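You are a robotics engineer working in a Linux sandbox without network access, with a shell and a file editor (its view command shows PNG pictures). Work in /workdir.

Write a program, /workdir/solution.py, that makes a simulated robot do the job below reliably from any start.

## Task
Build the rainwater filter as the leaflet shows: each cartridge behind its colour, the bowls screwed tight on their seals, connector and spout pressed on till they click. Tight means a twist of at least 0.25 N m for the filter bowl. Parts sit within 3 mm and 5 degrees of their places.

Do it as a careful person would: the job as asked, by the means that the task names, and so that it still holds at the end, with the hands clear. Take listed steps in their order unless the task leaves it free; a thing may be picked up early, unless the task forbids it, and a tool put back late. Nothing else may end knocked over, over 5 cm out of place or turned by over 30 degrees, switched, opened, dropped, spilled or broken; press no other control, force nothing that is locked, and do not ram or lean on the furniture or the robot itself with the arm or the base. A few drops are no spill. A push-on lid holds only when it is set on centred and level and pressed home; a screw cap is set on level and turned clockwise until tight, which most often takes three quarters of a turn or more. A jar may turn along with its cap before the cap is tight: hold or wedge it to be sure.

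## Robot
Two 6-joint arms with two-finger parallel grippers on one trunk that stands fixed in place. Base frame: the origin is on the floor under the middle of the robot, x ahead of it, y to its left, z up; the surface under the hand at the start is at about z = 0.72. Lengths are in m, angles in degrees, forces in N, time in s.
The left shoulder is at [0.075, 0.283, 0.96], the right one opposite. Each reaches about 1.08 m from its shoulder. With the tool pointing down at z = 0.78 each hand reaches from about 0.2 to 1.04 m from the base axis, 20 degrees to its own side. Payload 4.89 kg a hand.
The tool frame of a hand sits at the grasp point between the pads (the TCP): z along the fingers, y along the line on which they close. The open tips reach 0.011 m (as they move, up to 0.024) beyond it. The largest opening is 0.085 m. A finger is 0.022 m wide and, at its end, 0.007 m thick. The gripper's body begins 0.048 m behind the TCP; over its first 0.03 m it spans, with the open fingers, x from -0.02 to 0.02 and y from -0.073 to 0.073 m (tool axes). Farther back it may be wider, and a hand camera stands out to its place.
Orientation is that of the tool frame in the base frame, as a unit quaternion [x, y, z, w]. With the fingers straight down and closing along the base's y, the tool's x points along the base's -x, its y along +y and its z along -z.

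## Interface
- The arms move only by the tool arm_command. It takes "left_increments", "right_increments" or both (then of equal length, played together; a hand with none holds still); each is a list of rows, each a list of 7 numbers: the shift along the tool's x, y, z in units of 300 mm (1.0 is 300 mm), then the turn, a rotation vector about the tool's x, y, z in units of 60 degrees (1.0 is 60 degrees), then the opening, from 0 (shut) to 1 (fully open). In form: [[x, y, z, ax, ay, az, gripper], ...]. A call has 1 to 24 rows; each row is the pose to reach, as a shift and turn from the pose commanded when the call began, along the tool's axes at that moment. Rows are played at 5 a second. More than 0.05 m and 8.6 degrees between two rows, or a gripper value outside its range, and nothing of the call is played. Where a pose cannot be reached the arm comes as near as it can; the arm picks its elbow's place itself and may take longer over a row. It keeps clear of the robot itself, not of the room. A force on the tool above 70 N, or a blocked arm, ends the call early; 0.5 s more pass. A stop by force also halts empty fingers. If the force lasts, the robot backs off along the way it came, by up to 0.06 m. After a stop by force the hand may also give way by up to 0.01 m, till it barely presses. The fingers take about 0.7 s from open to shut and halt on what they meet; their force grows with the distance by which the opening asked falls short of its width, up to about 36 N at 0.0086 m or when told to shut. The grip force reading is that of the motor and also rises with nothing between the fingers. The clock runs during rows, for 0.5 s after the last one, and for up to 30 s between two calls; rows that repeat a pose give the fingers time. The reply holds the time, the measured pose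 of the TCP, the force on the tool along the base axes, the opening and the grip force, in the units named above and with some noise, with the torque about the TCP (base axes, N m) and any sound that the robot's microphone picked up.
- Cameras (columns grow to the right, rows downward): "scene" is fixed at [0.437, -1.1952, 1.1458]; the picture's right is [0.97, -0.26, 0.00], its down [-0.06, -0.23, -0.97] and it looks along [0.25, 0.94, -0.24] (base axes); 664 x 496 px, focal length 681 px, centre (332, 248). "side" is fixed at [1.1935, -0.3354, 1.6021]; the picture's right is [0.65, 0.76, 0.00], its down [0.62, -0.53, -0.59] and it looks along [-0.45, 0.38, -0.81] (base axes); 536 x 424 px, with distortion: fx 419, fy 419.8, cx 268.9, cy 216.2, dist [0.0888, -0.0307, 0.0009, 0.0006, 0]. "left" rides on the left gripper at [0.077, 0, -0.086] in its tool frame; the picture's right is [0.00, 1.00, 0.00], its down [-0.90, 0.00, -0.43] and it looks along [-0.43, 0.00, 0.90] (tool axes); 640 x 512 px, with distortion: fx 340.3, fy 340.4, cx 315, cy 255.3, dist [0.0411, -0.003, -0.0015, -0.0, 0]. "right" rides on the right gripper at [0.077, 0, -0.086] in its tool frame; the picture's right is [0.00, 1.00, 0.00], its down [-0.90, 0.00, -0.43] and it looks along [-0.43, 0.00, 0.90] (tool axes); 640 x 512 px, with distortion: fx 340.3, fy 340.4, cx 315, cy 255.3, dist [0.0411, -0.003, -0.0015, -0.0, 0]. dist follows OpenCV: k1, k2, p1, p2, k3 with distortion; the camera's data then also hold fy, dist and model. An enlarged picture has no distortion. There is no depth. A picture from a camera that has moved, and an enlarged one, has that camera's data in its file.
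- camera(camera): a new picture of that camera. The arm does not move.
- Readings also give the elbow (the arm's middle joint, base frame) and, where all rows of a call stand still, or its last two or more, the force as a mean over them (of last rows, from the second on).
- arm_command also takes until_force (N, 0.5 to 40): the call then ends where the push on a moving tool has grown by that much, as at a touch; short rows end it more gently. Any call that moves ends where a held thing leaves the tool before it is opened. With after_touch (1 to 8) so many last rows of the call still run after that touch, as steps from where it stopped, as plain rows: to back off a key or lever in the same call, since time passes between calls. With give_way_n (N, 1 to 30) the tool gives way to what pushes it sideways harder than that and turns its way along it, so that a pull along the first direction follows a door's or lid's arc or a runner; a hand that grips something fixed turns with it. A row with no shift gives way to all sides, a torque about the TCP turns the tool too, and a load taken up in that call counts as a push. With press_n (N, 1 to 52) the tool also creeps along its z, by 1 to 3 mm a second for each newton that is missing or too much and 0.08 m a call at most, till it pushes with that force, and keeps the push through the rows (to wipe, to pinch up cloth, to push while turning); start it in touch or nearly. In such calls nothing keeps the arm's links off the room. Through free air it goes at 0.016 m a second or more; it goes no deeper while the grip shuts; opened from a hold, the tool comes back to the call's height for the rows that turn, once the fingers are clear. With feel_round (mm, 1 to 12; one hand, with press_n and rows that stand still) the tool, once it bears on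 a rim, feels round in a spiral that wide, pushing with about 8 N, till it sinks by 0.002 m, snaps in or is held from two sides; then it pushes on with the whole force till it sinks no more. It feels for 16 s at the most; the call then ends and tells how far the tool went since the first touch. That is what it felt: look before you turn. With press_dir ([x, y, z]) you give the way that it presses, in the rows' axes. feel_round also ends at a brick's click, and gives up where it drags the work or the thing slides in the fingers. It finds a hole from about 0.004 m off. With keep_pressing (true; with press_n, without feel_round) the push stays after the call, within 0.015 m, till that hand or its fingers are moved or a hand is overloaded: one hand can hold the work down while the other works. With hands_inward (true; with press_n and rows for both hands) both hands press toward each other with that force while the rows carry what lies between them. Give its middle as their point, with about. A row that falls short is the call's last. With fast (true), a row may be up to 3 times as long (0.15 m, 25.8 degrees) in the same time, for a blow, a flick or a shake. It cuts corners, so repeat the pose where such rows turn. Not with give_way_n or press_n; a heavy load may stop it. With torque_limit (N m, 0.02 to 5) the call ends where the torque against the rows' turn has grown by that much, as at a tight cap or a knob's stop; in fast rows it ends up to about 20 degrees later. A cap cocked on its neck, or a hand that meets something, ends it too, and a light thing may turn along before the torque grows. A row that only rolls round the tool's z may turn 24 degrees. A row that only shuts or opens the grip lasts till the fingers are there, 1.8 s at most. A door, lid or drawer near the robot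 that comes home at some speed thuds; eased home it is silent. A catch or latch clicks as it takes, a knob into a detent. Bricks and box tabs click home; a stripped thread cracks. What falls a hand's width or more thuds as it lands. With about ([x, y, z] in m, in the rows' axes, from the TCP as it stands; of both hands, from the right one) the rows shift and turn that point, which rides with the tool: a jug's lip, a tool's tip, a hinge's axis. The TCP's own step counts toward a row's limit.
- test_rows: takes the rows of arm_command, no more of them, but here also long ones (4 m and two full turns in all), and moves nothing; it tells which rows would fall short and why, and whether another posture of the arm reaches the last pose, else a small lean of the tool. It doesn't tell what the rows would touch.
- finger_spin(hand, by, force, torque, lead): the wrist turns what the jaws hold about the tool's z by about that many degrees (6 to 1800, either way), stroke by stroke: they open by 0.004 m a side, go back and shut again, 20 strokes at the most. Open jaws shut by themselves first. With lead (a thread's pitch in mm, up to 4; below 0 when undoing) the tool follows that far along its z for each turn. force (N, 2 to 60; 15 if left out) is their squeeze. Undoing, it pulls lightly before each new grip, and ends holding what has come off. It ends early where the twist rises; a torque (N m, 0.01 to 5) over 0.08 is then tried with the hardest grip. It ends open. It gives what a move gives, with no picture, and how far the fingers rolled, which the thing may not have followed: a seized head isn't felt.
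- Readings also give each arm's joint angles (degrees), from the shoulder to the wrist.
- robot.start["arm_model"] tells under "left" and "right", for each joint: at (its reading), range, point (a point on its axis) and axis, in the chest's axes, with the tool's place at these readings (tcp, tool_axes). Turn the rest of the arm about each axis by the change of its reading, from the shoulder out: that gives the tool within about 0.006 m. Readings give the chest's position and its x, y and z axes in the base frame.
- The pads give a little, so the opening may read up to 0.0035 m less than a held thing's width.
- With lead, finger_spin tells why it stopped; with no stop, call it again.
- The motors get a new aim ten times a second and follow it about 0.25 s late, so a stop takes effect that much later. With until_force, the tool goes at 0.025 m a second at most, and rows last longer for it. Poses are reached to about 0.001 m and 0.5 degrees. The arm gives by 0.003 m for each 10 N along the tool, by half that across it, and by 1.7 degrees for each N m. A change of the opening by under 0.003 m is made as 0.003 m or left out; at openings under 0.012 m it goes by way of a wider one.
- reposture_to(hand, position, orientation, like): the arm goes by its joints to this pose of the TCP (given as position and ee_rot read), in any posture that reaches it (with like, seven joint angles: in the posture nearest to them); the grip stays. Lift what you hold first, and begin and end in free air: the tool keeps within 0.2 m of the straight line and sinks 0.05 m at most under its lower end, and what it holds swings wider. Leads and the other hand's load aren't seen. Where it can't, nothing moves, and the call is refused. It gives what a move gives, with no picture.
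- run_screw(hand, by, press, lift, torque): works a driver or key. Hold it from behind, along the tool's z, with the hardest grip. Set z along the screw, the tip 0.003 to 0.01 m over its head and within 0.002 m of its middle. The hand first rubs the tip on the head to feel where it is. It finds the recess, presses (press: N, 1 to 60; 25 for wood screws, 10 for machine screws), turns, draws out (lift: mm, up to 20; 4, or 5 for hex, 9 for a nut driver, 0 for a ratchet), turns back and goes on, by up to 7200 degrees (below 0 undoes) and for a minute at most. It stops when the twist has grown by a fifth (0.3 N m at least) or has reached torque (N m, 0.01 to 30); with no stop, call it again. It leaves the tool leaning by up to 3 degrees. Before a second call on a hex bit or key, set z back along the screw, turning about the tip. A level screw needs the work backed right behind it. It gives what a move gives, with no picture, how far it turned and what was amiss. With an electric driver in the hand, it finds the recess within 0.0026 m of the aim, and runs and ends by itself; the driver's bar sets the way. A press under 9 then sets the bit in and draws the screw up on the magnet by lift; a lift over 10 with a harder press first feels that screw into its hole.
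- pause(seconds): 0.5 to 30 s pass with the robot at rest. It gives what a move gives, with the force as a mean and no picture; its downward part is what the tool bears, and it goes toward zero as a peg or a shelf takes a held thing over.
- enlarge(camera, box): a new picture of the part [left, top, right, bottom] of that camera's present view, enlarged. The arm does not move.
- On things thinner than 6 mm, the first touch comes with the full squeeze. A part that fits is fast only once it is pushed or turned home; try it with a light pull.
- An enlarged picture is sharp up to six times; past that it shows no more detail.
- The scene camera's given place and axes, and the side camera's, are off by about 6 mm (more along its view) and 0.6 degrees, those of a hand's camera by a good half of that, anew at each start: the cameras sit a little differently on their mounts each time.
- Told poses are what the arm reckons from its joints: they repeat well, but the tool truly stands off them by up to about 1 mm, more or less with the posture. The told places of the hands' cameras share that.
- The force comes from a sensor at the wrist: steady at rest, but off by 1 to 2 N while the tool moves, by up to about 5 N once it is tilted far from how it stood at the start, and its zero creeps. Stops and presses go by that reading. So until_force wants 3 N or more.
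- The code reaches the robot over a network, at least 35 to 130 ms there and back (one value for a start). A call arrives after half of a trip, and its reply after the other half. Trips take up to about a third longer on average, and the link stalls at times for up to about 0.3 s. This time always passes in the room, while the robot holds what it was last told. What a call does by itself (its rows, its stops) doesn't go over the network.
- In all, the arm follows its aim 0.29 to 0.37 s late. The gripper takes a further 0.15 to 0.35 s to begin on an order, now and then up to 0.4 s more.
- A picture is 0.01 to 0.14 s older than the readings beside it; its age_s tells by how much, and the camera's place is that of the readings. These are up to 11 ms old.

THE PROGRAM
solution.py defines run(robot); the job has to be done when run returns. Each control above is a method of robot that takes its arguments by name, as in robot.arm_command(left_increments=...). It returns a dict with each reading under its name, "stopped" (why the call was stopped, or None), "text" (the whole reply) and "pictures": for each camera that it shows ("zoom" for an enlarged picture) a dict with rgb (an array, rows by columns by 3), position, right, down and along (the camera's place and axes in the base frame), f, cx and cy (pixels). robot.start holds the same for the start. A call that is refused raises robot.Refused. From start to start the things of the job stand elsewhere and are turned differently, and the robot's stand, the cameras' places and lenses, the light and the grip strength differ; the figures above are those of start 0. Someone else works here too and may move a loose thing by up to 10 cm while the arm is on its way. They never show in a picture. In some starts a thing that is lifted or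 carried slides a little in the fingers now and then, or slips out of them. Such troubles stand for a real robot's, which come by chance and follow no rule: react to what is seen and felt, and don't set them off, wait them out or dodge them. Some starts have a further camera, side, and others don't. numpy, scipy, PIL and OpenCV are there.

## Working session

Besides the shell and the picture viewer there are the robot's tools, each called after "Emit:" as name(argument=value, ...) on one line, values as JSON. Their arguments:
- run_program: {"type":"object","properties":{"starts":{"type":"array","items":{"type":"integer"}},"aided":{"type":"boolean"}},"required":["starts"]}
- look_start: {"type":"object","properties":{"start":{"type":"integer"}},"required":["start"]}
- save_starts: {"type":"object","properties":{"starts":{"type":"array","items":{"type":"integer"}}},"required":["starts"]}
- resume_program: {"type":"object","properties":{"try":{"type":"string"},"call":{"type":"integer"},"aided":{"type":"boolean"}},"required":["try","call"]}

Start 0 reads:
clock: 0.0
left_position: [0.5785, 0.3403, 1.0196]
left_ee_rot: [0.001, 1.0, 0.001, -0.001]
left_ft_force: [0.0, 0.0, 0.0]
left_torque: [0.0, 0.0, 0.0]
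left_width: 0.0852
left_gripper_force: 0.1
left_joint angles: [-6.0, 4.7, 0.0, 103.4, 108.0, 90.1, -6.0]
left_elbow: [0.0959, 0.417, 1.384]
right_position: [0.5472, -0.1179, 1.0666]
right_ee_rot: [0.0, 1.0, 0.0, -0.001]
right_ft_force: [0.0, 0.0, 0.0]
right_torque: [0.0, 0.0, 0.0]
right_width: 0.0852
right_gripper_force: 0.0
right_joint angles: [18.3, 9.8, 0.0, 90.5, 100.2, 90.0, 18.3]
right_elbow: [0.126, -0.3912, 1.3789]
chest position: [0.0001, 0.0, 0.9598]
chest axes: [[1.0, 0.0, 0.0], [0.0, 1.0, 0.0], [0.0, 0.0, 1.0]]
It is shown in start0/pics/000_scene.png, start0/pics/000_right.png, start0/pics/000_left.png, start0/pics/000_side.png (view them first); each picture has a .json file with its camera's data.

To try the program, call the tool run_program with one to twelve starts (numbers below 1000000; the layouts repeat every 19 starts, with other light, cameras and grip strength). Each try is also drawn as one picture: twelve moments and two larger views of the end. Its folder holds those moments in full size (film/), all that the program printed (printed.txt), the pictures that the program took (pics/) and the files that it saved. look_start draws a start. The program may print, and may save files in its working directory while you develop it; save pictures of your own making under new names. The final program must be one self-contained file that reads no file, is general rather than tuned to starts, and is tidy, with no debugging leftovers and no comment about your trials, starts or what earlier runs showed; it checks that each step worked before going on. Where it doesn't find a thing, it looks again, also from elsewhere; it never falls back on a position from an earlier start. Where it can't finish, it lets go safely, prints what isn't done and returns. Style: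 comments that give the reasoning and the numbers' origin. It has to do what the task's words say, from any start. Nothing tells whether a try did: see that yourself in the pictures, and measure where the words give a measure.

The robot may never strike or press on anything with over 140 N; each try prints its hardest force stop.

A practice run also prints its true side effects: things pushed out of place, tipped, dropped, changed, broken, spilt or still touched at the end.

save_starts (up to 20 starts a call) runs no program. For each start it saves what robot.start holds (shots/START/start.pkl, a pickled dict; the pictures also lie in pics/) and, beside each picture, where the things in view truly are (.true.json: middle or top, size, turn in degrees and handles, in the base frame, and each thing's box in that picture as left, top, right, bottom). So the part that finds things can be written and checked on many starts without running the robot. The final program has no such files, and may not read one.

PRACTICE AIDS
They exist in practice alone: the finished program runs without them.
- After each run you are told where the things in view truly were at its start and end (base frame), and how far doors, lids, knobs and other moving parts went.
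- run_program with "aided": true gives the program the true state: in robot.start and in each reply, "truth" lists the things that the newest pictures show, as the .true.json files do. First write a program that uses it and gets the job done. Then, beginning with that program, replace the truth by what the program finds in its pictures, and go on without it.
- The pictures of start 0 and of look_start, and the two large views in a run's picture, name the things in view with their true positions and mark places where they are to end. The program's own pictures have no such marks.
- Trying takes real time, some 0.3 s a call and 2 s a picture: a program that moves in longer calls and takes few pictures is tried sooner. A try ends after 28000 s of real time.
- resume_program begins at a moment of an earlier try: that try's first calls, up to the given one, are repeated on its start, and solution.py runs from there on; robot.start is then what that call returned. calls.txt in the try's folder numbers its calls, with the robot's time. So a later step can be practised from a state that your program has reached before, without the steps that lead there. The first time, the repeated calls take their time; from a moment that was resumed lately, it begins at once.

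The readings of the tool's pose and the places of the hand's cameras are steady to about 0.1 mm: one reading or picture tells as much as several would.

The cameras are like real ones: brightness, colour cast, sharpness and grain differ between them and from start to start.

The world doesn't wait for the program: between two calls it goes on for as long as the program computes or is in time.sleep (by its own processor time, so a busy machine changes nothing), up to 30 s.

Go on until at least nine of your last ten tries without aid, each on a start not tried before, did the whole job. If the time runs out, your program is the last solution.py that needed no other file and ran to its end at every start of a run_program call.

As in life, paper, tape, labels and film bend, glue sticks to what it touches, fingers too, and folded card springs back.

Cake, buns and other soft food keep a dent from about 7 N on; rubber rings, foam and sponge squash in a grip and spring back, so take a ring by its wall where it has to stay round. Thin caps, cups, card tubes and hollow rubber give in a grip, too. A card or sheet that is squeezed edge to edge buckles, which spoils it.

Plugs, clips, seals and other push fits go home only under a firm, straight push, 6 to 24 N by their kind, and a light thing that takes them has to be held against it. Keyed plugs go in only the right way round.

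```bash
cd /workdir; ls -laR . | head -50; cat start0/pics/*.json; nproc; free -g; python3 -V; pip list 2>/dev/null | head -50
```

```text
.:
total 16
drwxr-xr-x  4 agent agent 4096 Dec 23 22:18 .
drwxr-xr-x 22 root  root  4096 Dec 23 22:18 ..
drwxr-xr-x  2 agent agent 4096 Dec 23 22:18 pics
drwxr-xr-x  3 agent agent 4096 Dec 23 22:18 start0

./pics:
total 8
drwxr-xr-x 2 agent agent 4096 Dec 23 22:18 .
drwxr-xr-x 4 agent agent 4096 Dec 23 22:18 ..

./start0:
total 12
drwxr-xr-x 3 agent agent 4096 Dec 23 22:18 .
drwxr-xr-x 4 agent agent 4096 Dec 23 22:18 ..
drwxr-xr-x 2 agent agent 4096 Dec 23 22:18 pics

./start0/pics:
total 1964
drwxr-xr-x 2 agent agent   4096 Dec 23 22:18 .
drwxr-xr-x 3 agent agent   4096 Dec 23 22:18 ..
-rw-r--r-- 1 agent agent    272 Jan  1  1970 000_left.json
-rw-r--r-- 1 agent agent 467458 Jan  1  1970 000_left.png
-rw-r--r-- 1 agent agent    274 Jan  1  1970 000_right.json
-rw-r--r-- 1 agent agent 505397 Jan  1  1970 000_right.png
-rw-r--r-- 1 agent agent    198 Jan  1  1970 000_scene.json
-rw-r--r-- 1 agent agent 585456 Jan  1  1970 000_scene.png
-rw-r--r-- 1 agent agent    274 Jan  1  1970 000_side.json
-rw-r--r-- 1 agent agent 419139 Jan  1  1970 000_side.png
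{"position": [0.5017, 0.3412, 1.1054], "right": [-0.0004, 1.0, 0.0013], "down": [0.9038, -0.0002, 0.4279], "along": [0.4279, 0.0013, -0.9038], "f": 340.3, "cx": 315.0, "cy": 255.3, "fy": 340.4, "dist": [0.0411, -0.003, -0.0015, -0.0, 0], "model": "radial", "age_s": 0.036}{"position": [0.4696, -0.1178, 1.1534], "right": [-0.0009, 1.0, -0.0007], "down": [0.9036, 0.0011, 0.4284], "along": [0.4284, -0.0002, -0.9036], "f": 340.3, "cx": 315.0, "cy": 255.3, "fy": 340.4, "dist": [0.0411, -0.003, -0.0015, -0.0, 0], "model": "radial", "age_s": 0.019}{"position": [0.437, -1.1952, 1.1458], "right": [0.9652, -0.2615, 0.0], "down": [-0.0631, -0.2327, -0.9705], "along": [0.2538, 0.9367, -0.2411], "f": 681.4, "cx": 332.0, "cy": 248.0, "age_s": 0.053}{"position": [1.1935, -0.3354, 1.6021], "right": [0.6491, 0.7607, 0.0], "down": [0.6164, -0.526, -0.586], "along": [-0.4457, 0.3804, -0.8103], "f": 419.0, "cx": 268.9, "cy": 216.2, "fy": 419.8, "dist": [0.0888, -0.0307, 0.0009, 0.0006, 0], "model": "radial", "age_s": 0.061}2
               total        used        free      shared  buff/cache   available
Mem:               3           0           3           0           0           3
Swap:              0           0           0
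Python 3.13.15
```

View /workdir/start0/pics/000_scene.png

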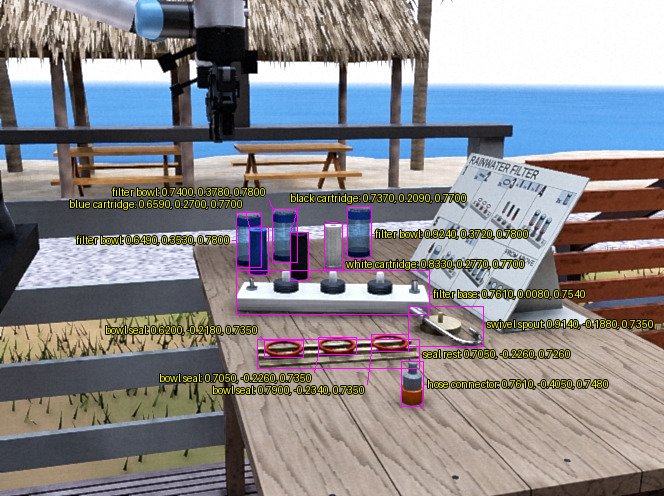

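View /workdir/start0/pics/000_right.png

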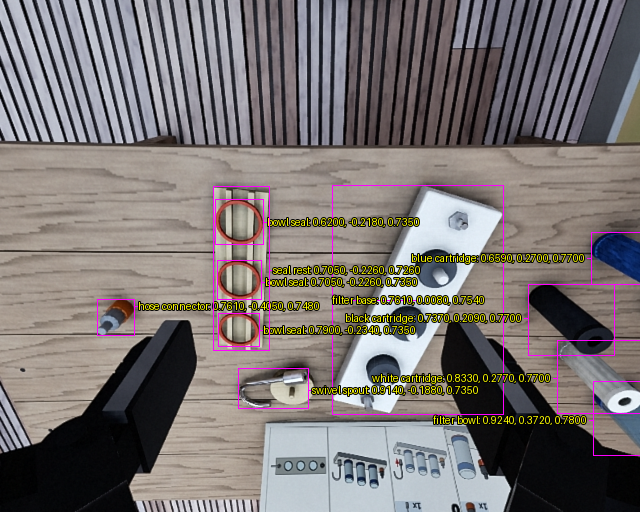

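View /workdir/start0/pics/000_left.png

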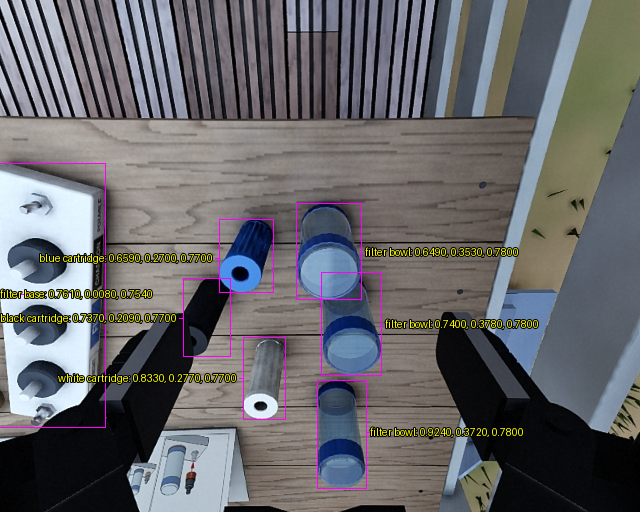

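View /workdir/start0/pics/000_side.png

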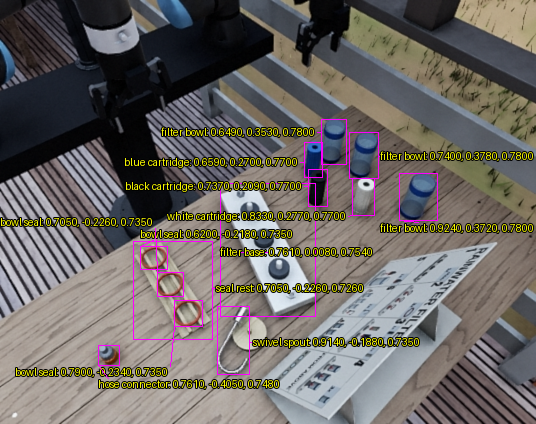

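Emit:
save_starts(starts=[0,1,2,3,4,5,6,7,8,9,10,11,12,13,14,15,16,17,18])

```text
shots/0: start.pkl, pics/000_scene.true.json, pics/000_right.true.json, pics/000_left.true.json, pics/000_side.true.json
shots/1: start.pkl, pics/000_scene.true.json, pics/000_right.true.json, pics/000_left.true.json, pics/000_side.true.json
shots/2: start.pkl, pics/000_scene.true.json, pics/000_right.true.json, pics/000_left.true.json, pics/000_side.true.json
shots/3: start.pkl, pics/000_scene.true.json, pics/000_right.true.json, pics/000_left.true.json, pics/000_side.true.json
shots/4: start.pkl, pics/000_scene.true.json, pics/000_right.true.json, pics/000_left.true.json, pics/000_side.true.json
shots/5: start.pkl, pics/000_scene.true.json, pics/000_right.true.json, pics/000_left.true.json, pics/000_side.true.json
shots/6: start.pkl, pics/000_scene.true.json, pics/000_right.true.json, pics/000_left.true.json, pics/000_side.true.json
shots/7: start.pkl, pics/000_scene.true.json, pics/000_right.true.json, pics/000_left.true.json, pics/000_side.true.json
shots/8: start.pkl, pics/000_scene.true.json, pics/000_right.true.json, pics/000_left.true.json, pics/000_side.true.json
shots/9: start.pkl, pics/000_scene.true.json, pics/000_right.true.json, pics/000_left.true.json, pics/000_side.true.json
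shots/10: start.pkl, pics/000_scene.true.json, pics/000_right.true.json, pics/000_left.true.json, pics/000_side.true.json
shots/11: start.pkl, pics/000_scene.true.json, pics/000_right.true.json, pics/000_left.true.json, pics/000_side.true.json
shots/12: start.pkl, pics/000_scene.true.json, pics/000_right.true.json, pics/000_left.true.json, pics/000_side.true.json
shots/13: start.pkl, pics/000_scene.true.json, pics/000_right.true.json, pics/000_left.true.json, pics/000_side.true.json
shots/14: start.pkl, pics/000_scene.true.json, pics/000_right.true.json, pics/000_left.true.json, pics/000_side.true.json
shots/15: start.pkl, pics/000_scene.true.json, pics/000_right.true.json, pics/000_left.true.json, pics/000_side.true.json
shots/16: start.pkl, pics/000_scene.true.json, pics/000_right.true.json, pics/000_left.true.json, pics/000_side.true.json
shots/17: start.pkl, pics/000_scene.true.json, pics/000_right.true.json, pics/000_left.true.json, pics/000_side.true.json
shots/18: start.pkl, pics/000_scene.true.json, pics/000_right.true.json, pics/000_left.true.json, pics/000_side.true.json
```

```bash
cd /workdir; ls -R shots | head -40; cat shots/0/pics/*true.json | head -100; python3 -c "import numpy, scipy, cv2, PIL; print(numpy.__version__, scipy.__version__, cv2.__version__, PIL.__version__)"
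```

```text
shots:
0
1
10
11
12
13
14
15
16
17
18
2
3
4
5
6
7
8
9

shots/0:
pics
start.pkl

shots/0/pics:
000_left.json
000_left.png
000_left.true.json
000_right.json
000_right.png
000_right.true.json
000_scene.json
000_scene.png
000_scene.true.json
000_side.json
000_side.png
000_side.true.json

shots/1:
{"time_s": 0.0, "things": [{"name": "filter base", "centre": [0.761, 0.008, 0.754], "size": [0.36, 0.1, 0.068], "yaw": 163.0, "tilt": 0, "foot_top_z": [0.72, 0.788], "box": [-15, 163, 105, 427]}, {"name": "bowl seal", "centre": [0.62, -0.218, 0.735], "size": [0.06, 0.06, 0.005], "yaw": -96.0, "tilt": 0, "foot_top_z": [0.733, 0.738]}, {"name": "white cartridge", "centre": [0.833, 0.277, 0.77], "size": [0.04, 0.04, 0.1], "yaw": -96.0, "tilt": 0, "foot_top_z": [0.72, 0.82], "box": [243, 337, 285, 419]}, {"name": "bowl seal", "centre": [0.705, -0.226, 0.735], "size": [0.06, 0.06, 0.005], "yaw": -96.0, "tilt": 0, "foot_top_z": [0.733, 0.738]}, {"name": "blue cartridge", "centre": [0.659, 0.27, 0.77], "size": [0.04, 0.04, 0.1], "yaw": -128.0, "tilt": 0, "foot_top_z": [0.72, 0.82], "box": [219, 219, 273, 292]}, {"name": "bowl seal", "centre": [0.79, -0.234, 0.735], "size": [0.06, 0.06, 0.005], "yaw": -96.0, "tilt": 0, "foot_top_z": [0.733, 0.738]}, {"name": "black cartridge", "centre": [0.737, 0.209, 0.77], "size": [0.04, 0.04, 0.1], "yaw": -87.0, "tilt": 0, "foot_top_z": [0.72, 0.82], "box": [183, 278, 230, 356]}, {"name": "filter bowl", "centre": [0.649, 0.353, 0.78], "size": [0.058, 0.058, 0.12], "yaw": -85.0, "tilt": 0, "foot_top_z": [0.72, 0.84], "box": [296, 203, 361, 299]}, {"name": "filter bowl", "centre": [0.74, 0.378, 0.78], "size": [0.058, 0.058, 0.12], "yaw": -66.0, "tilt": 0, "foot_top_z": [0.72, 0.84], "box": [321, 272, 381, 375]}, {"name": "filter bowl", "centre":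 [0.924, 0.372, 0.78], "size": [0.058, 0.058, 0.12], "yaw": -109.0, "tilt": 0, "foot_top_z": [0.72, 0.84], "box": [317, 380, 366, 488]}, {"name": "hose connector", "centre": [0.761, -0.405, 0.748], "size": [0.03, 0.029, 0.056], "yaw": -59.0, "tilt": 0, "foot_top_z": [0.72, 0.776]}, {"name": "swivel spout", "centre": [0.914, -0.188, 0.735], "size": [0.071, 0.022, 0.133], "yaw": 21.0, "tilt": 100, "foot_top_z": [0.71, 0.76]}, {"name": "seal rest", "centre": [0.705, -0.226, 0.726], "size": [0.25, 0.07, 0.013], "yaw": -6.0, "tilt": 0, "foot_top_z": [0.72, 0.733]}]}{"time_s": 0.0, "things": [{"name": "filter base", "centre": [0.761, 0.008, 0.754], "size": [0.36, 0.1, 0.068], "yaw": 163.0, "tilt": 0, "foot_top_z": [0.72, 0.788], "box": [332, 185, 503, 414]}, {"name": "bowl seal", "centre": [0.62, -0.218, 0.735], "size": [0.06, 0.06, 0.005], "yaw": -96.0, "tilt": 0, "foot_top_z": [0.733, 0.738], "box": [215, 199, 263, 244]}, {"name": "white cartridge", "centre": [0.833, 0.277, 0.77], "size": [0.04, 0.04, 0.1], "yaw": -96.0, "tilt": 0, "foot_top_z": [0.72, 0.82], "box": [557, 340, 643, 413]}, {"name": "bowl seal", "centre": [0.705, -0.226, 0.735], "size": [0.06, 0.06, 0.005], "yaw": -96.0, "tilt": 0, "foot_top_z": [0.733, 0.738], "box": [217, 260, 261, 299]}, {"name": "blue cartridge", "centre": [0.659, 0.27, 0.77], "size": [0.04, 0.04, 0.1], "yaw": -128.0, "tilt": 0, "foot_top_z": [0.72, 0.82], "box": [591, 232, 643, 284]}, {"name": "bowl seal", "centre": [0.79, -0.234, 0.735], "size": [0.06, 0.06, 0.005], "yaw": -96.0, "tilt": 0, "foot_top_z": [0.733, 0.738], "box": [218, 313, 259, 346]}, {"name": "black cartridge", "centre": [0.737, 0.209, 0.77], "size": [0.04, 0.04, 0.1], "yaw": -87.0, "tilt": 0, "foot_top_z": [0.72, 0.82], "box": [528, 284, 614, 355]}, {"name": "filter bowl",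 "centre": [0.649, 0.353, 0.78], "size": [0.058, 0.058, 0.12], "yaw": -85.0, "tilt": 0, "foot_top_z": [0.72, 0.84]}, {"name": "filter bowl", "centre": [0.74, 0.378, 0.78], "size": [0.058, 0.058, 0.12], "yaw": -66.0, "tilt": 0, "foot_top_z": [0.72, 0.84]}, {"name": "filter bowl", "centre": [0.924, 0.372, 0.78], "size": [0.058, 0.058, 0.12], "yaw": -109.0, "tilt": 0, "foot_top_z": [0.72, 0.84], "box": [593, 381, 646, 455]}, {"name": "hose connector", "centre": [0.761, -0.405, 0.748], "size": [0.03, 0.029, 0.056], "yaw": -59.0, "tilt": 0, "foot_top_z": [0.72, 0.776], "box": [97, 299, 134, 335]}, {"name": "swivel spout", "centre": [0.914, -0.188, 0.735], "size": [0.071, 0.022, 0.133], "yaw": 21.0, "tilt": 100, "foot_top_z": [0.71, 0.76], "box": [238, 368, 308, 408]}, {"name": "seal rest", "centre": [0.705, -0.226, 0.726], "size": [0.25, 0.07, 0.013], "yaw": -6.0, "tilt": 0, "foot_top_z": [0.72, 0.733], "box": [213, 186, 269, 350]}]}{"time_s": 0.0, "things": [{"name": "filter base", "centre": [0.761, 0.008, 0.754], "size": [0.36, 0.1, 0.068], "yaw": 163.0, "tilt": 0, "foot_top_z": [0.72, 0.788], "box": [236, 270, 429, 314]}, {"name": "bowl seal", "centre": [0.62, -0.218, 0.735], "size": [0.06, 0.06, 0.005], "yaw": -96.0, "tilt": 0, "foot_top_z": [0.733, 0.738], "box": [264, 340, 303, 357]}, {"name": "white cartridge", "centre": [0.833, 0.277, 0.77], "size": [0.04, 0.04, 0.1], "yaw": -96.0, "tilt": 0, "foot_top_z": [0.72, 0.82], "box": [324, 223, 342, 269]}, {"name": "bowl seal", "centre": [0.705, -0.226, 0.735], "size": [0.06, 0.06, 0.005], "yaw": -96.0, "tilt": 0, "foot_top_z": [0.733, 0.738], "box": [318, 337, 356, 354]}, {"name": "blue cartridge", "centre": [0.659, 0.27, 0.77], "size": [0.04, 0.04, 0.1], "yaw": -128.0, "tilt": 0, "foot_top_z": [0.72, 0.82], "box": [249, 227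, 268, 275]}, {"name": "bowl seal", "centre": [0.79, -0.234, 0.735], "size": [0.06, 0.06, 0.005], "yaw": -96.0, "tilt": 0, "foot_top_z": [0.733, 0.738], "box": [371, 334, 408, 351]}, {"name": "black cartridge", "centre": [0.737, 0.209, 0.77], "size": [0.04, 0.04, 0.1], "yaw": -87.0, "tilt": 0, "foot_top_z": [0.72, 0.82], "box": [290, 232, 308, 280]}, {"name": "filter bowl", "centre": [0.649, 0.353, 0.78], "size": [0.058, 0.058, 0.12], "yaw": -85.0, "tilt": 0, "foot_top_z": [0.72, 0.84], "box": [236, 212, 261, 267]}, {"name": "filter bowl", "centre": [0.74, 0.378, 0.78], "size": [0.058, 0.058, 0.12], "yaw": -66.0, "tilt": 0, "foot_top_z": [0.72, 0.84], "box": [272, 208, 297, 262]}, {"name": "filter bowl", "centre": [0.924, 0.372, 0.78], "size": [0.058, 0.058, 0.12], "yaw": -109.0, "tilt": 0, "foot_top_z": [0.72, 0.84], "box": [347, 206, 371, 258]}, {"name": "hose connector", "centre": [0.761, -0.405, 0.748], "size": [0.03, 0.029, 0.056], "yaw": -59.0, "tilt": 0, "foot_top_z": [0.72, 0.776], "box": [401, 361, 423, 406]}, {"name": "swivel spout", "centre": [0.914, -0.188, 0.735], "size": [0.071, 0.022, 0.133], "yaw": 21.0, "tilt": 100, "foot_top_z": [0.71, 0.76], "box": [408, 306, 483, 346]}, {"name": "seal rest", "centre": [0.705, -0.226, 0.726], "size": [0.25, 0.07, 0.013], "yaw": -6.0, "tilt": 0, "foot_top_z": [0.72, 0.733], "box": [257, 339, 419, 368]}]}{"time_s": 0.0, "things": [{"name": "filter base", "centre": [0.761, 0.008, 0.754], "size": [0.36, 0.1, 0.068], "yaw": 163.0, "tilt": 0, "foot_top_z": [0.72, 0.788], "box": [220, 183, 315, 316]}, {"name": "bowl seal", "centre": [0.62, -0.218, 0.735], "size": [0.06, 0.06, 0.005], "yaw": -96.0, "tilt": 0, "foot_top_z": [0.733, 0.738], "box": [140, 246, 167, 269]}, {"name": "white cartridge", "centre": [0.833, 0.277, 0.77],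 "size": [0.04, 0.04, 0.1], "yaw": -96.0, "tilt": 0, "foot_top_z": [0.72, 0.82], "box": [352, 178, 374, 215]}, {"name": "bowl seal", "centre": [0.705, -0.226, 0.735], "size": [0.06, 0.06, 0.005], "yaw": -96.0, "tilt": 0, "foot_top_z": [0.733, 0.738], "box": [157, 272, 183, 296]}, {"name": "blue cartridge", "centre": [0.659, 0.27, 0.77], "size": [0.04, 0.04, 0.1], "yaw": -128.0, "tilt": 0, "foot_top_z": [0.72, 0.82], "box": [304, 142, 322, 177]}, {"name": "bowl seal", "centre": [0.79, -0.234, 0.735], "size": [0.06, 0.06, 0.005], "yaw": -96.0, "tilt": 0, "foot_top_z": [0.733, 0.738], "box": [174, 300, 202, 326]}, {"name": "black cartridge", "centre": [0.737, 0.209, 0.77], "size": [0.04, 0.04, 0.1], "yaw": -87.0, "tilt": 0, "foot_top_z": [0.72, 0.82], "box": [308, 169, 327, 206]}, {"name": "filter bowl", "centre": [0.649, 0.353, 0.78], "size": [0.058, 0.058, 0.12], "yaw": -85.0, "tilt": 0, "foot_top_z": [0.72, 0.84], "box": [321, 119, 346, 164]}, {"name": "filter bowl", "centre": [0.74, 0.378, 0.78], "size": [0.058, 0.058, 0.12], "yaw": -66.0, "tilt": 0, "foot_top_z": [0.72, 0.84], "box": [349, 132, 378, 178]}, {"name": "filter bowl", "centre": [0.924, 0.372, 0.78], "size": [0.058, 0.058, 0.12], "yaw": -109.0, "tilt": 0, "foot_top_z": [0.72, 0.84], "box": [399, 173, 437, 220]}, {"name": "hose connector", "centre": [0.761, -0.405, 0.748], "size": [0.03, 0.029, 0.056], "yaw": -59.0, "tilt": 0, "foot_top_z": [0.72, 0.776], "box": [98, 345, 119, 365]}, {"name": "swivel spout", "centre": [0.914, -0.188, 0.735], "size": [0.071, 0.022, 0.133], "yaw": 21.0, "tilt": 100, "foot_top_z": [0.71, 0.76], "box": [217, 306, 249, 374]}, {"name": "seal rest", "centre": [0.705, -0.226, 0.726], "size": [0.25, 0.07, 0.013], "yaw": -6.0, "tilt": 0, "foot_top_z": [0.72, 0.733], "box": [133, 241, 212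, 339]}]}2.3.5 1.16.1 4.12.0 12.3.0
```

```bash
cd /workdir; cat > /workdir/summ.py <<'E'
import json,pickle
for s in range(19):
    t=json.load(open(f'shots/{s}/pics/000_scene.true.json'))['things']
    st=pickle.load(open(f'shots/{s}/start.pkl','rb'))
    print('==',s,list(st['pictures']),st['left_position'],st['right_position'],st['chest position'] if 'chest position' in st else '', st['pictures']['scene']['position'])
    for x in t: print('   ',x['name'],x['centre'],x['size'],x['yaw'],x['tilt'],x['foot_top_z'],{k:v for k,v in x.items() if k not in('name','centre','size','yaw','tilt','foot_top_z','box')} or '')
print(st.keys()); print(st['text']); print(st['arm_model'])
E
python3 summ.py > summ.txt; head -75 summ.txt; grep == summ.txt; tail -30 summ.txt
```

```text
== 0 ['scene', 'right', 'left', 'side'] [0.5785, 0.3403, 1.0196] [0.5472, -0.1179, 1.0666] [0.0001, 0.0, 0.9598] [ 0.437  -1.1952  1.1458]
    filter base [0.761, 0.008, 0.754] [0.36, 0.1, 0.068] 163.0 0 [0.72, 0.788] 
    bowl seal [0.62, -0.218, 0.735] [0.06, 0.06, 0.005] -96.0 0 [0.733, 0.738] 
    white cartridge [0.833, 0.277, 0.77] [0.04, 0.04, 0.1] -96.0 0 [0.72, 0.82] 
    bowl seal [0.705, -0.226, 0.735] [0.06, 0.06, 0.005] -96.0 0 [0.733, 0.738] 
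    blue cartridge [0.659, 0.27, 0.77] [0.04, 0.04, 0.1] -128.0 0 [0.72, 0.82] 
    bowl seal [0.79, -0.234, 0.735] [0.06, 0.06, 0.005] -96.0 0 [0.733, 0.738] 
    black cartridge [0.737, 0.209, 0.77] [0.04, 0.04, 0.1] -87.0 0 [0.72, 0.82] 
    filter bowl [0.649, 0.353, 0.78] [0.058, 0.058, 0.12] -85.0 0 [0.72, 0.84] 
    filter bowl [0.74, 0.378, 0.78] [0.058, 0.058, 0.12] -66.0 0 [0.72, 0.84] 
    filter bowl [0.924, 0.372, 0.78] [0.058, 0.058, 0.12] -109.0 0 [0.72, 0.84] 
    hose connector [0.761, -0.405, 0.748] [0.03, 0.029, 0.056] -59.0 0 [0.72, 0.776] 
    swivel spout [0.914, -0.188, 0.735] [0.071, 0.022, 0.133] 21.0 100 [0.71, 0.76] 
    seal rest [0.705, -0.226, 0.726] [0.25, 0.07, 0.013] -6.0 0 [0.72, 0.733] 
== 1 ['scene', 'right', 'left', 'side'] [0.5907, 0.2954, 0.9698] [0.6395, -0.2212, 1.0526] [0.0001, 0.0001, 0.9601] [ 0.3241 -0.8348  1.2097]
    filter base [0.752, 0.02, 0.754] [0.36, 0.1, 0.068] 9.0 0 [0.72, 0.788] 
    bowl seal [0.637, -0.317, 0.735] [0.06, 0.06, 0.005] -113.0 0 [0.733, 0.738] 
    white cartridge [0.759, 0.186, 0.77] [0.04, 0.04, 0.1] -104.0 0 [0.72, 0.82] 
    bowl seal [0.715, -0.351, 0.735] [0.06, 0.06, 0.005] -113.0 0 [0.733, 0.738] 
    blue cartridge [0.654, 0.168, 0.77] [0.04, 0.04, 0.1] 155.0 0 [0.72, 0.82] 
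    bowl seal [0.794, -0.384, 0.735] [0.06, 0.06, 0.005] -113.0 0 [0.733, 0.738] 
    black cartridge [0.823, 0.157, 0.77] [0.04, 0.04, 0.1] -97.0 0 [0.72, 0.82] 
    filter bowl [0.609, 0.39, 0.78] [0.058, 0.058, 0.12] -154.0 0 [0.72, 0.84] 
    filter bowl [0.777, 0.337, 0.78] [0.058, 0.058, 0.12] -70.0 0 [0.72, 0.84] 
    filter bowl [0.89, 0.345, 0.78] [0.058, 0.058, 0.12] -60.0 0 [0.72, 0.84] 
    hose connector [0.92, -0.454, 0.748] [0.03, 0.029, 0.056] -124.0 0 [0.72, 0.776] 
    swivel spout [0.808, -0.161, 0.798] [0.071, 0.022, 0.133] -110.0 0 [0.732, 0.865] 
    seal rest [0.715, -0.351, 0.726] [0.25, 0.07, 0.013] -23.0 0 [0.72, 0.733] 
    spout stand [0.817, -0.138, 0.735] [0.072, 0.072, 0.03] -110.0 0 [0.72, 0.75] 
== 2 ['scene', 'right', 'left', 'side'] [0.3496, 0.9002, 1.0172] [0.4713, 0.0507, 1.0663] [0.0, 0.0002, 0.96] [ 1.1527 -0.7345  1.1363]
    filter base [0.579, 0.418, 0.754] [0.36, 0.1, 0.068] 130.0 0 [0.72, 0.788] 
    bowl seal [0.643, 0.138, 0.735] [0.06, 0.06, 0.005] -46.0 0 [0.733, 0.738] 
    white cartridge [0.53, 0.65, 0.77] [0.04, 0.04, 0.1] -17.0 0 [0.72, 0.82] 
    bowl seal [0.705, 0.197, 0.735] [0.06, 0.06, 0.005] -46.0 0 [0.733, 0.738] 
    blue cartridge [0.337, 0.547, 0.77] [0.04, 0.04, 0.1] -31.0 0 [0.72, 0.82] 
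    bowl seal [0.766, 0.255, 0.735] [0.06, 0.06, 0.005] -46.0 0 [0.733, 0.738] 
    black cartridge [0.409, 0.625, 0.77] [0.04, 0.04, 0.1] 35.0 0 [0.72, 0.82] 
    filter bowl [0.258, 0.611, 0.78] [0.058, 0.058, 0.12] -21.0 0 [0.72, 0.84] 
    filter bowl [0.3, 0.699, 0.78] [0.058, 0.058, 0.12] -39.0 0 [0.72, 0.84] 
    filter bowl [0.434, 0.748, 0.78] [0.058, 0.058, 0.12] -64.0 0 [0.72, 0.84] 
    hose connector [0.899, 0.163, 0.748] [0.03, 0.029, 0.056] 99.0 0 [0.72, 0.776] 
    swivel spout [0.828, 0.357, 0.798] [0.071, 0.022, 0.133] -27.0 0 [0.732, 0.865] 
    seal rest [0.705, 0.197, 0.726] [0.25, 0.07, 0.013] 44.0 0 [0.72, 0.733] 
== 3 ['scene', 'right', 'left', 'side'] [0.4984, 0.3367, 0.9728] [0.566, -0.1871, 1.0576] [-0.0001, -0.0001, 0.96] [ 0.6405 -0.9176  1.1367]
    filter base [0.766, 0.06, 0.754] [0.36, 0.1, 0.068] -14.0 0 [0.72, 0.788] 
    bowl seal [0.622, -0.268, 0.735] [0.06, 0.06, 0.005] -95.0 0 [0.733, 0.738] 
    white cartridge [0.869, 0.208, 0.77] [0.04, 0.04, 0.1] 22.0 0 [0.72, 0.82] 
    bowl seal [0.707, -0.275, 0.735] [0.06, 0.06, 0.005] -95.0 0 [0.733, 0.738] 
    blue cartridge [0.7, 0.287, 0.77] [0.04, 0.04, 0.1] -20.0 0 [0.72, 0.82] 
    bowl seal [0.792, -0.281, 0.735] [0.06, 0.06, 0.005] -95.0 0 [0.733, 0.738] 
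    black cartridge [0.767, 0.292, 0.77] [0.04, 0.04, 0.1] -67.0 0 [0.72, 0.82] 
    filter bowl [0.603, 0.341, 0.78] [0.058, 0.058, 0.12] -123.0 0 [0.72, 0.84] 
    filter bowl [0.732, 0.382, 0.78] [0.058, 0.058, 0.12] -126.0 0 [0.72, 0.84] 
    filter bowl [0.942, 0.357, 0.78] [0.058, 0.058, 0.12] -84.0 0 [0.72, 0.84] 
    hose connector [0.806, -0.455, 0.748] [0.03, 0.029, 0.056] -127.0 0 [0.72, 0.776] 
    swivel spout [0.915, -0.271, 0.735] [0.071, 0.022, 0.133] -178.0 89 [0.718, 0.752] 
    seal rest [0.707, -0.275, 0.726] [0.25, 0.07, 0.013] -5.0 0 [0.72, 0.733] 
== 4 ['scene', 'right', 'left', 'side'] [0.3504, 0.892, 0.9697] [0.5562, 0.0688, 1.0419] [-0.0001, -0.0, 0.96] [ 1.0652 -0.774   1.2265]
    filter base [0.574, 0.392, 0.754] [0.36, 0.1, 0.068] 151.0 0 [0.72, 0.788] 
    bowl seal [0.692, 0.108, 0.735] [0.06, 0.06, 0.005] -73.0 0 [0.733, 0.738] 
    white cartridge [0.566, 0.719, 0.77] [0.04, 0.04, 0.1] -21.0 0 [0.72, 0.82] 
    bowl seal [0.773, 0.133, 0.735] [0.06, 0.06, 0.005] -73.0 0 [0.733, 0.738] 
    blue cartridge [0.386, 0.601, 0.77] [0.04, 0.04, 0.1] -13.0 0 [0.72, 0.82] 
    bowl seal [0.854, 0.158, 0.735] [0.06, 0.06, 0.005] -73.0 0 [0.733, 0.738] 
    black cartridge [0.587, 0.601, 0.77] [0.04, 0.04, 0.1] -21.0 0 [0.72, 0.82] 
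    filter bowl [0.21, 0.59, 0.78] [0.058, 0.058, 0.12] -26.0 0 [0.72, 0.84] 
    filter bowl [0.333, 0.696, 0.78] [0.058, 0.058, 0.12] -40.0 0 [0.72, 0.84] 
    filter bowl [0.391, 0.765, 0.78] [0.058, 0.058, 0.12] -46.0 0 [0.72, 0.84] 
    hose connector [0.94, 0.258, 0.748] [0.03, 0.029, 0.056] -55.0 0 [0.72, 0.776] 
    swivel spout [0.958, 0.324, 0.728] [0.071, 0.022, 0.133] -90.0 94 [0.712, 0.744] 
    seal rest [0.773, 0.133, 0.726] [0.25, 0.07, 0.013] 17.0 0 [0.72, 0.733] 
== 5 ['scene', 'right', 'left', 'side'] [0.5703, 0.3696, 1.0621] [0.543, -0.1392, 1.0636] [0.0001, -0.0, 0.9599] [ 0.4471 -0.8303  1.1508]
    filter base [0.695, 0.013, 0.754] [0.36, 0.1, 0.068] 94.0 0 [0.72, 0.788] 
    bowl seal [0.542, -0.261, 0.735] [0.06, 0.06, 0.005] -83.0 0 [0.733, 0.738] 
    white cartridge [0.783, 0.259, 0.77] [0.04, 0.04, 0.1] 88.0 0 [0.72, 0.82] 
== 0 ['scene', 'right', 'left', 'side'] [0.5785, 0.3403, 1.0196] [0.5472, -0.1179, 1.0666] [0.0001, 0.0, 0.9598] [ 0.437  -1.1952  1.1458]
== 1 ['scene', 'right', 'left', 'side'] [0.5907, 0.2954, 0.9698] [0.6395, -0.2212, 1.0526] [0.0001, 0.0001, 0.9601] [ 0.3241 -0.8348  1.2097]
== 2 ['scene', 'right', 'left', 'side'] [0.3496, 0.9002, 1.0172] [0.4713, 0.0507, 1.0663] [0.0, 0.0002, 0.96] [ 1.1527 -0.7345  1.1363]
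== 3 ['scene', 'right', 'left', 'side'] [0.4984, 0.3367, 0.9728] [0.566, -0.1871, 1.0576] [-0.0001, -0.0001, 0.96] [ 0.6405 -0.9176  1.1367]
== 4 ['scene', 'right', 'left', 'side'] [0.3504, 0.892, 0.9697] [0.5562, 0.0688, 1.0419] [-0.0001, -0.0, 0.96] [ 1.0652 -0.774   1.2265]
== 5 ['scene', 'right', 'left', 'side'] [0.5703, 0.3696, 1.0621] [0.543, -0.1392, 1.0636] [0.0001, -0.0, 0.9599] [ 0.4471 -0.8303  1.1508]
== 6 ['scene', 'right', 'left', 'side'] [0.6237, 0.3294, 1.0264] [0.5196, -0.2109, 1.0759] [0.0001, 0.0001, 0.96] [0.3795 0.8055 1.1872]
== 7 ['scene', 'right', 'left', 'side'] [0.6926, 0.218, 0.9787] [0.5775, -0.3324, 0.9789] [-0.0, 0.0002, 0.96] [ 0.1081 -0.6381  1.1042]
== 8 ['scene', 'right', 'left', 'side'] [0.5926, 0.3283, 0.9793] [0.6189, -0.2528, 1.0596] [0.0001, -0.0, 0.96] [ 0.1755 -0.7982  1.0916]
== 9 ['scene', 'right', 'left', 'side'] [0.6851, 0.3622, 1.0523] [0.5443, -0.1366, 1.0438] [0.0, -0.0002, 0.9601] [ 0.5481 -1.2036  1.1698]
== 10 ['scene', 'right', 'left', 'side'] [0.6822, 0.3827, 1.0501] [0.6508, -0.1678, 0.9768] [0.0, 0.0001, 0.9599] [ 0.2826 -0.7463  1.0569]
== 11 ['scene', 'right', 'left', 'side'] [0.6187, 0.3399, 1.0178] [0.627, -0.1717, 0.9851] [0.0001, 0.0, 0.9601] [ 0.654  -0.8758  1.0964]
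== 12 ['scene', 'right', 'left', 'side'] [0.3502, 0.8966, 1.0604] [0.5601, 0.0016, 1.0077] [-0.0001, 0.0001, 0.96] [ 0.7873 -0.5054  1.2278]
== 13 ['scene', 'right', 'left', 'side'] [0.5592, 0.3107, 1.0761] [0.5764, -0.2232, 1.0349] [0.0002, 0.0, 0.9603] [ 0.1509 -0.6428  1.1217]
== 14 ['scene', 'right', 'left', 'side'] [0.5469, 0.296, 1.0241] [0.5315, -0.1772, 0.9982] [-0.0, 0.0, 0.96] [ 0.2356 -0.786   1.1541]
== 15 ['scene', 'right', 'left', 'side'] [0.6388, 0.4594, 1.0628] [0.5899, -0.1113, 1.0683] [0.0001, 0.0001, 0.9601] [ 0.3349 -0.7472  1.1658]
== 16 ['scene', 'right', 'left', 'side'] [0.6575, 0.2435, 1.0583] [0.5369, -0.1609, 0.9743] [0.0001, 0.0, 0.9601] [ 0.3431 -0.8859  1.1498]
== 17 ['scene', 'right', 'left', 'side'] [0.6363, 0.2281, 1.0521] [0.5262, -0.1926, 1.0166] [0.0001, 0.0, 0.96] [ 0.4983 -0.8345  1.255 ]
== 18 ['scene', 'right', 'left', 'side'] [0.6998, 0.3534, 0.9825] [0.6849, -0.2293, 1.0381] [0.0001, -0.0001, 0.96] [ 0.4699 -0.788   1.1188]
    bowl seal [0.835, -0.279, 0.735] [0.06, 0.06, 0.005] -70.0 0 [0.733, 0.738] 
    black cartridge [0.675, 0.15, 0.77] [0.04, 0.04, 0.1] 41.0 0 [0.72, 0.82] 
    filter bowl [0.726, 0.37, 0.78] [0.058, 0.058, 0.12] -88.0 0 [0.72, 0.84] 
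    filter bowl [0.817, 0.431, 0.78] [0.058, 0.058, 0.12] -68.0 0 [0.72, 0.84] 
    filter bowl [0.981, 0.313, 0.78] [0.058, 0.058, 0.12] -72.0 0 [0.72, 0.84] 
    hose connector [0.922, -0.276, 0.748] [0.03, 0.029, 0.056] -122.0 0 [0.72, 0.776] 
    swivel spout [0.837, -0.143, 0.798] [0.071, 0.022, 0.133] -120.0 0 [0.732, 0.865] 
    seal rest [0.755, -0.307, 0.726] [0.25, 0.07, 0.013] 20.0 0 [0.72, 0.733] 
    spout stand [0.849, -0.121, 0.735] [0.072, 0.072, 0.03] -120.0 0 [0.72, 0.75] 
dict_keys(['stopped', 'text', 'clock', 'left_position', 'left_ee_rot', 'left_ft_force', 'left_torque', 'left_width', 'left_gripper_force', 'left_joint angles', 'left_elbow', 'right_position', 'right_ee_rot', 'right_ft_force', 'right_torque', 'right_width', 'right_gripper_force', 'right_joint angles', 'right_elbow', 'chest position', 'chest axes', 'pictures', 'arm_model'])
clock: 0.0
left_position: [0.6998, 0.3534, 0.9825]
left_ee_rot: [0.0, 1.0, 0.0, 0.0]
left_ft_force: [0.0, 0.0, 0.0]
left_torque: [0.0, 0.0, 0.0]
left_width: 0.0853
left_gripper_force: 0.0
left_joint angles: [-6.1, 22.0, 0.0, 87.3, 109.3, 90.0, -6.1]
left_elbow: [0.2188, 0.43, 1.3542]
right_position: [0.6849, -0.2293, 1.0381]
right_ee_rot: [0.0, 1.0, 0.0, 0.0]
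right_ft_force: [0.0, 0.0, 0.0]
right_torque: [0.0, 0.0, 0.0]
right_width: 0.0853
right_gripper_force: 0.0
right_joint angles: [5.1, 21.4, 0.0, 79.7, 101.1, 90.0, 5.1]
right_elbow: [0.2139, -0.399, 1.356]
chest position: [0.0001, -0.0001, 0.96]
chest axes: [[1.0, 0.0, 0.0], [0.0, 1.0, 0.0], [0.0, 0.0, 1.0]]
{'left': {'at': [-6.09, 21.97, 0.0, 87.34, 109.32, 89.99, -6.1], 'range': [[-170.0, 170.0], [-95.0, 112.0], [0.0, 0.0], [2.0, 164.0], [-66.0, 273.0], [-170.0, 170.0], [-175.0, 175.0]], 'point': [[0.06, 0.42, 0.0], [0.0747, 0.2828, 0.0], [0.0747, 0.2828, 0.0], [0.2188, 0.4299, 0.3941], [0.5867, 0.4692, 0.2646], [0.6002, 0.3429, 0.2646], [0.6997, 0.3535, 0.1646]], 'axis': [[0.0, 0.0, -1.0], [-0.1062, 0.9943, 0.0], [0.0, 0.0, 0.0], [-0.1062, 0.9943, 0.0], [0.1062, -0.9943, 0.0], [0.9943, 0.1062, 0.0003], [-0.0003, 0.0002, 1.0]], 'slides': [False, False, False, False, False, False, False], 'tcp': [0.6997, 0.3535, 0.0225], 'tool_axes': [[-1.0, 0.0, -0.0003], [0.0, 1.0, -0.0002], [0.0003, -0.0002, -1.0]]}, 'right': {'at': [5.14, 21.36, 0.0, 79.74, 101.08, 90.0, 5.15], 'range': [[-170.0, 170.0], [-95.0, 112.0], [0.0, 0.0], [2.0, 164.0], [-66.0, 273.0], [-170.0, 170.0], [-175.0, 175.0]], 'point': [[0.06, -0.42, 0.0], [0.0477, -0.2826, 0.0], [0.0477, -0.2826, 0.0], [0.2136, -0.3992, 0.3958], [0.5967, -0.3647, 0.3203], [0.5853, -0.2383, 0.3203], [0.6849, -0.2293, 0.2203]], 'axis': [[0.0, 0.0, 1.0], [-0.0895, 0.996, 0.0], [0.0, 0.0, 0.0], [-0.0895, 0.996, 0.0], [0.0895, -0.996, 0.0], [-0.996, -0.0895, 0.0003], [-0.0003, 0.0, -1.0]], 'slides': [False, False, False, False, False, False, False], 'tcp': [0.6849, -0.2293, 0.0783], 'tool_axes': [[-1.0, 0.0002, 0.0003], [0.0002, 1.0, 0.0], [-0.0003, 0.0, -1.0]]}}
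```

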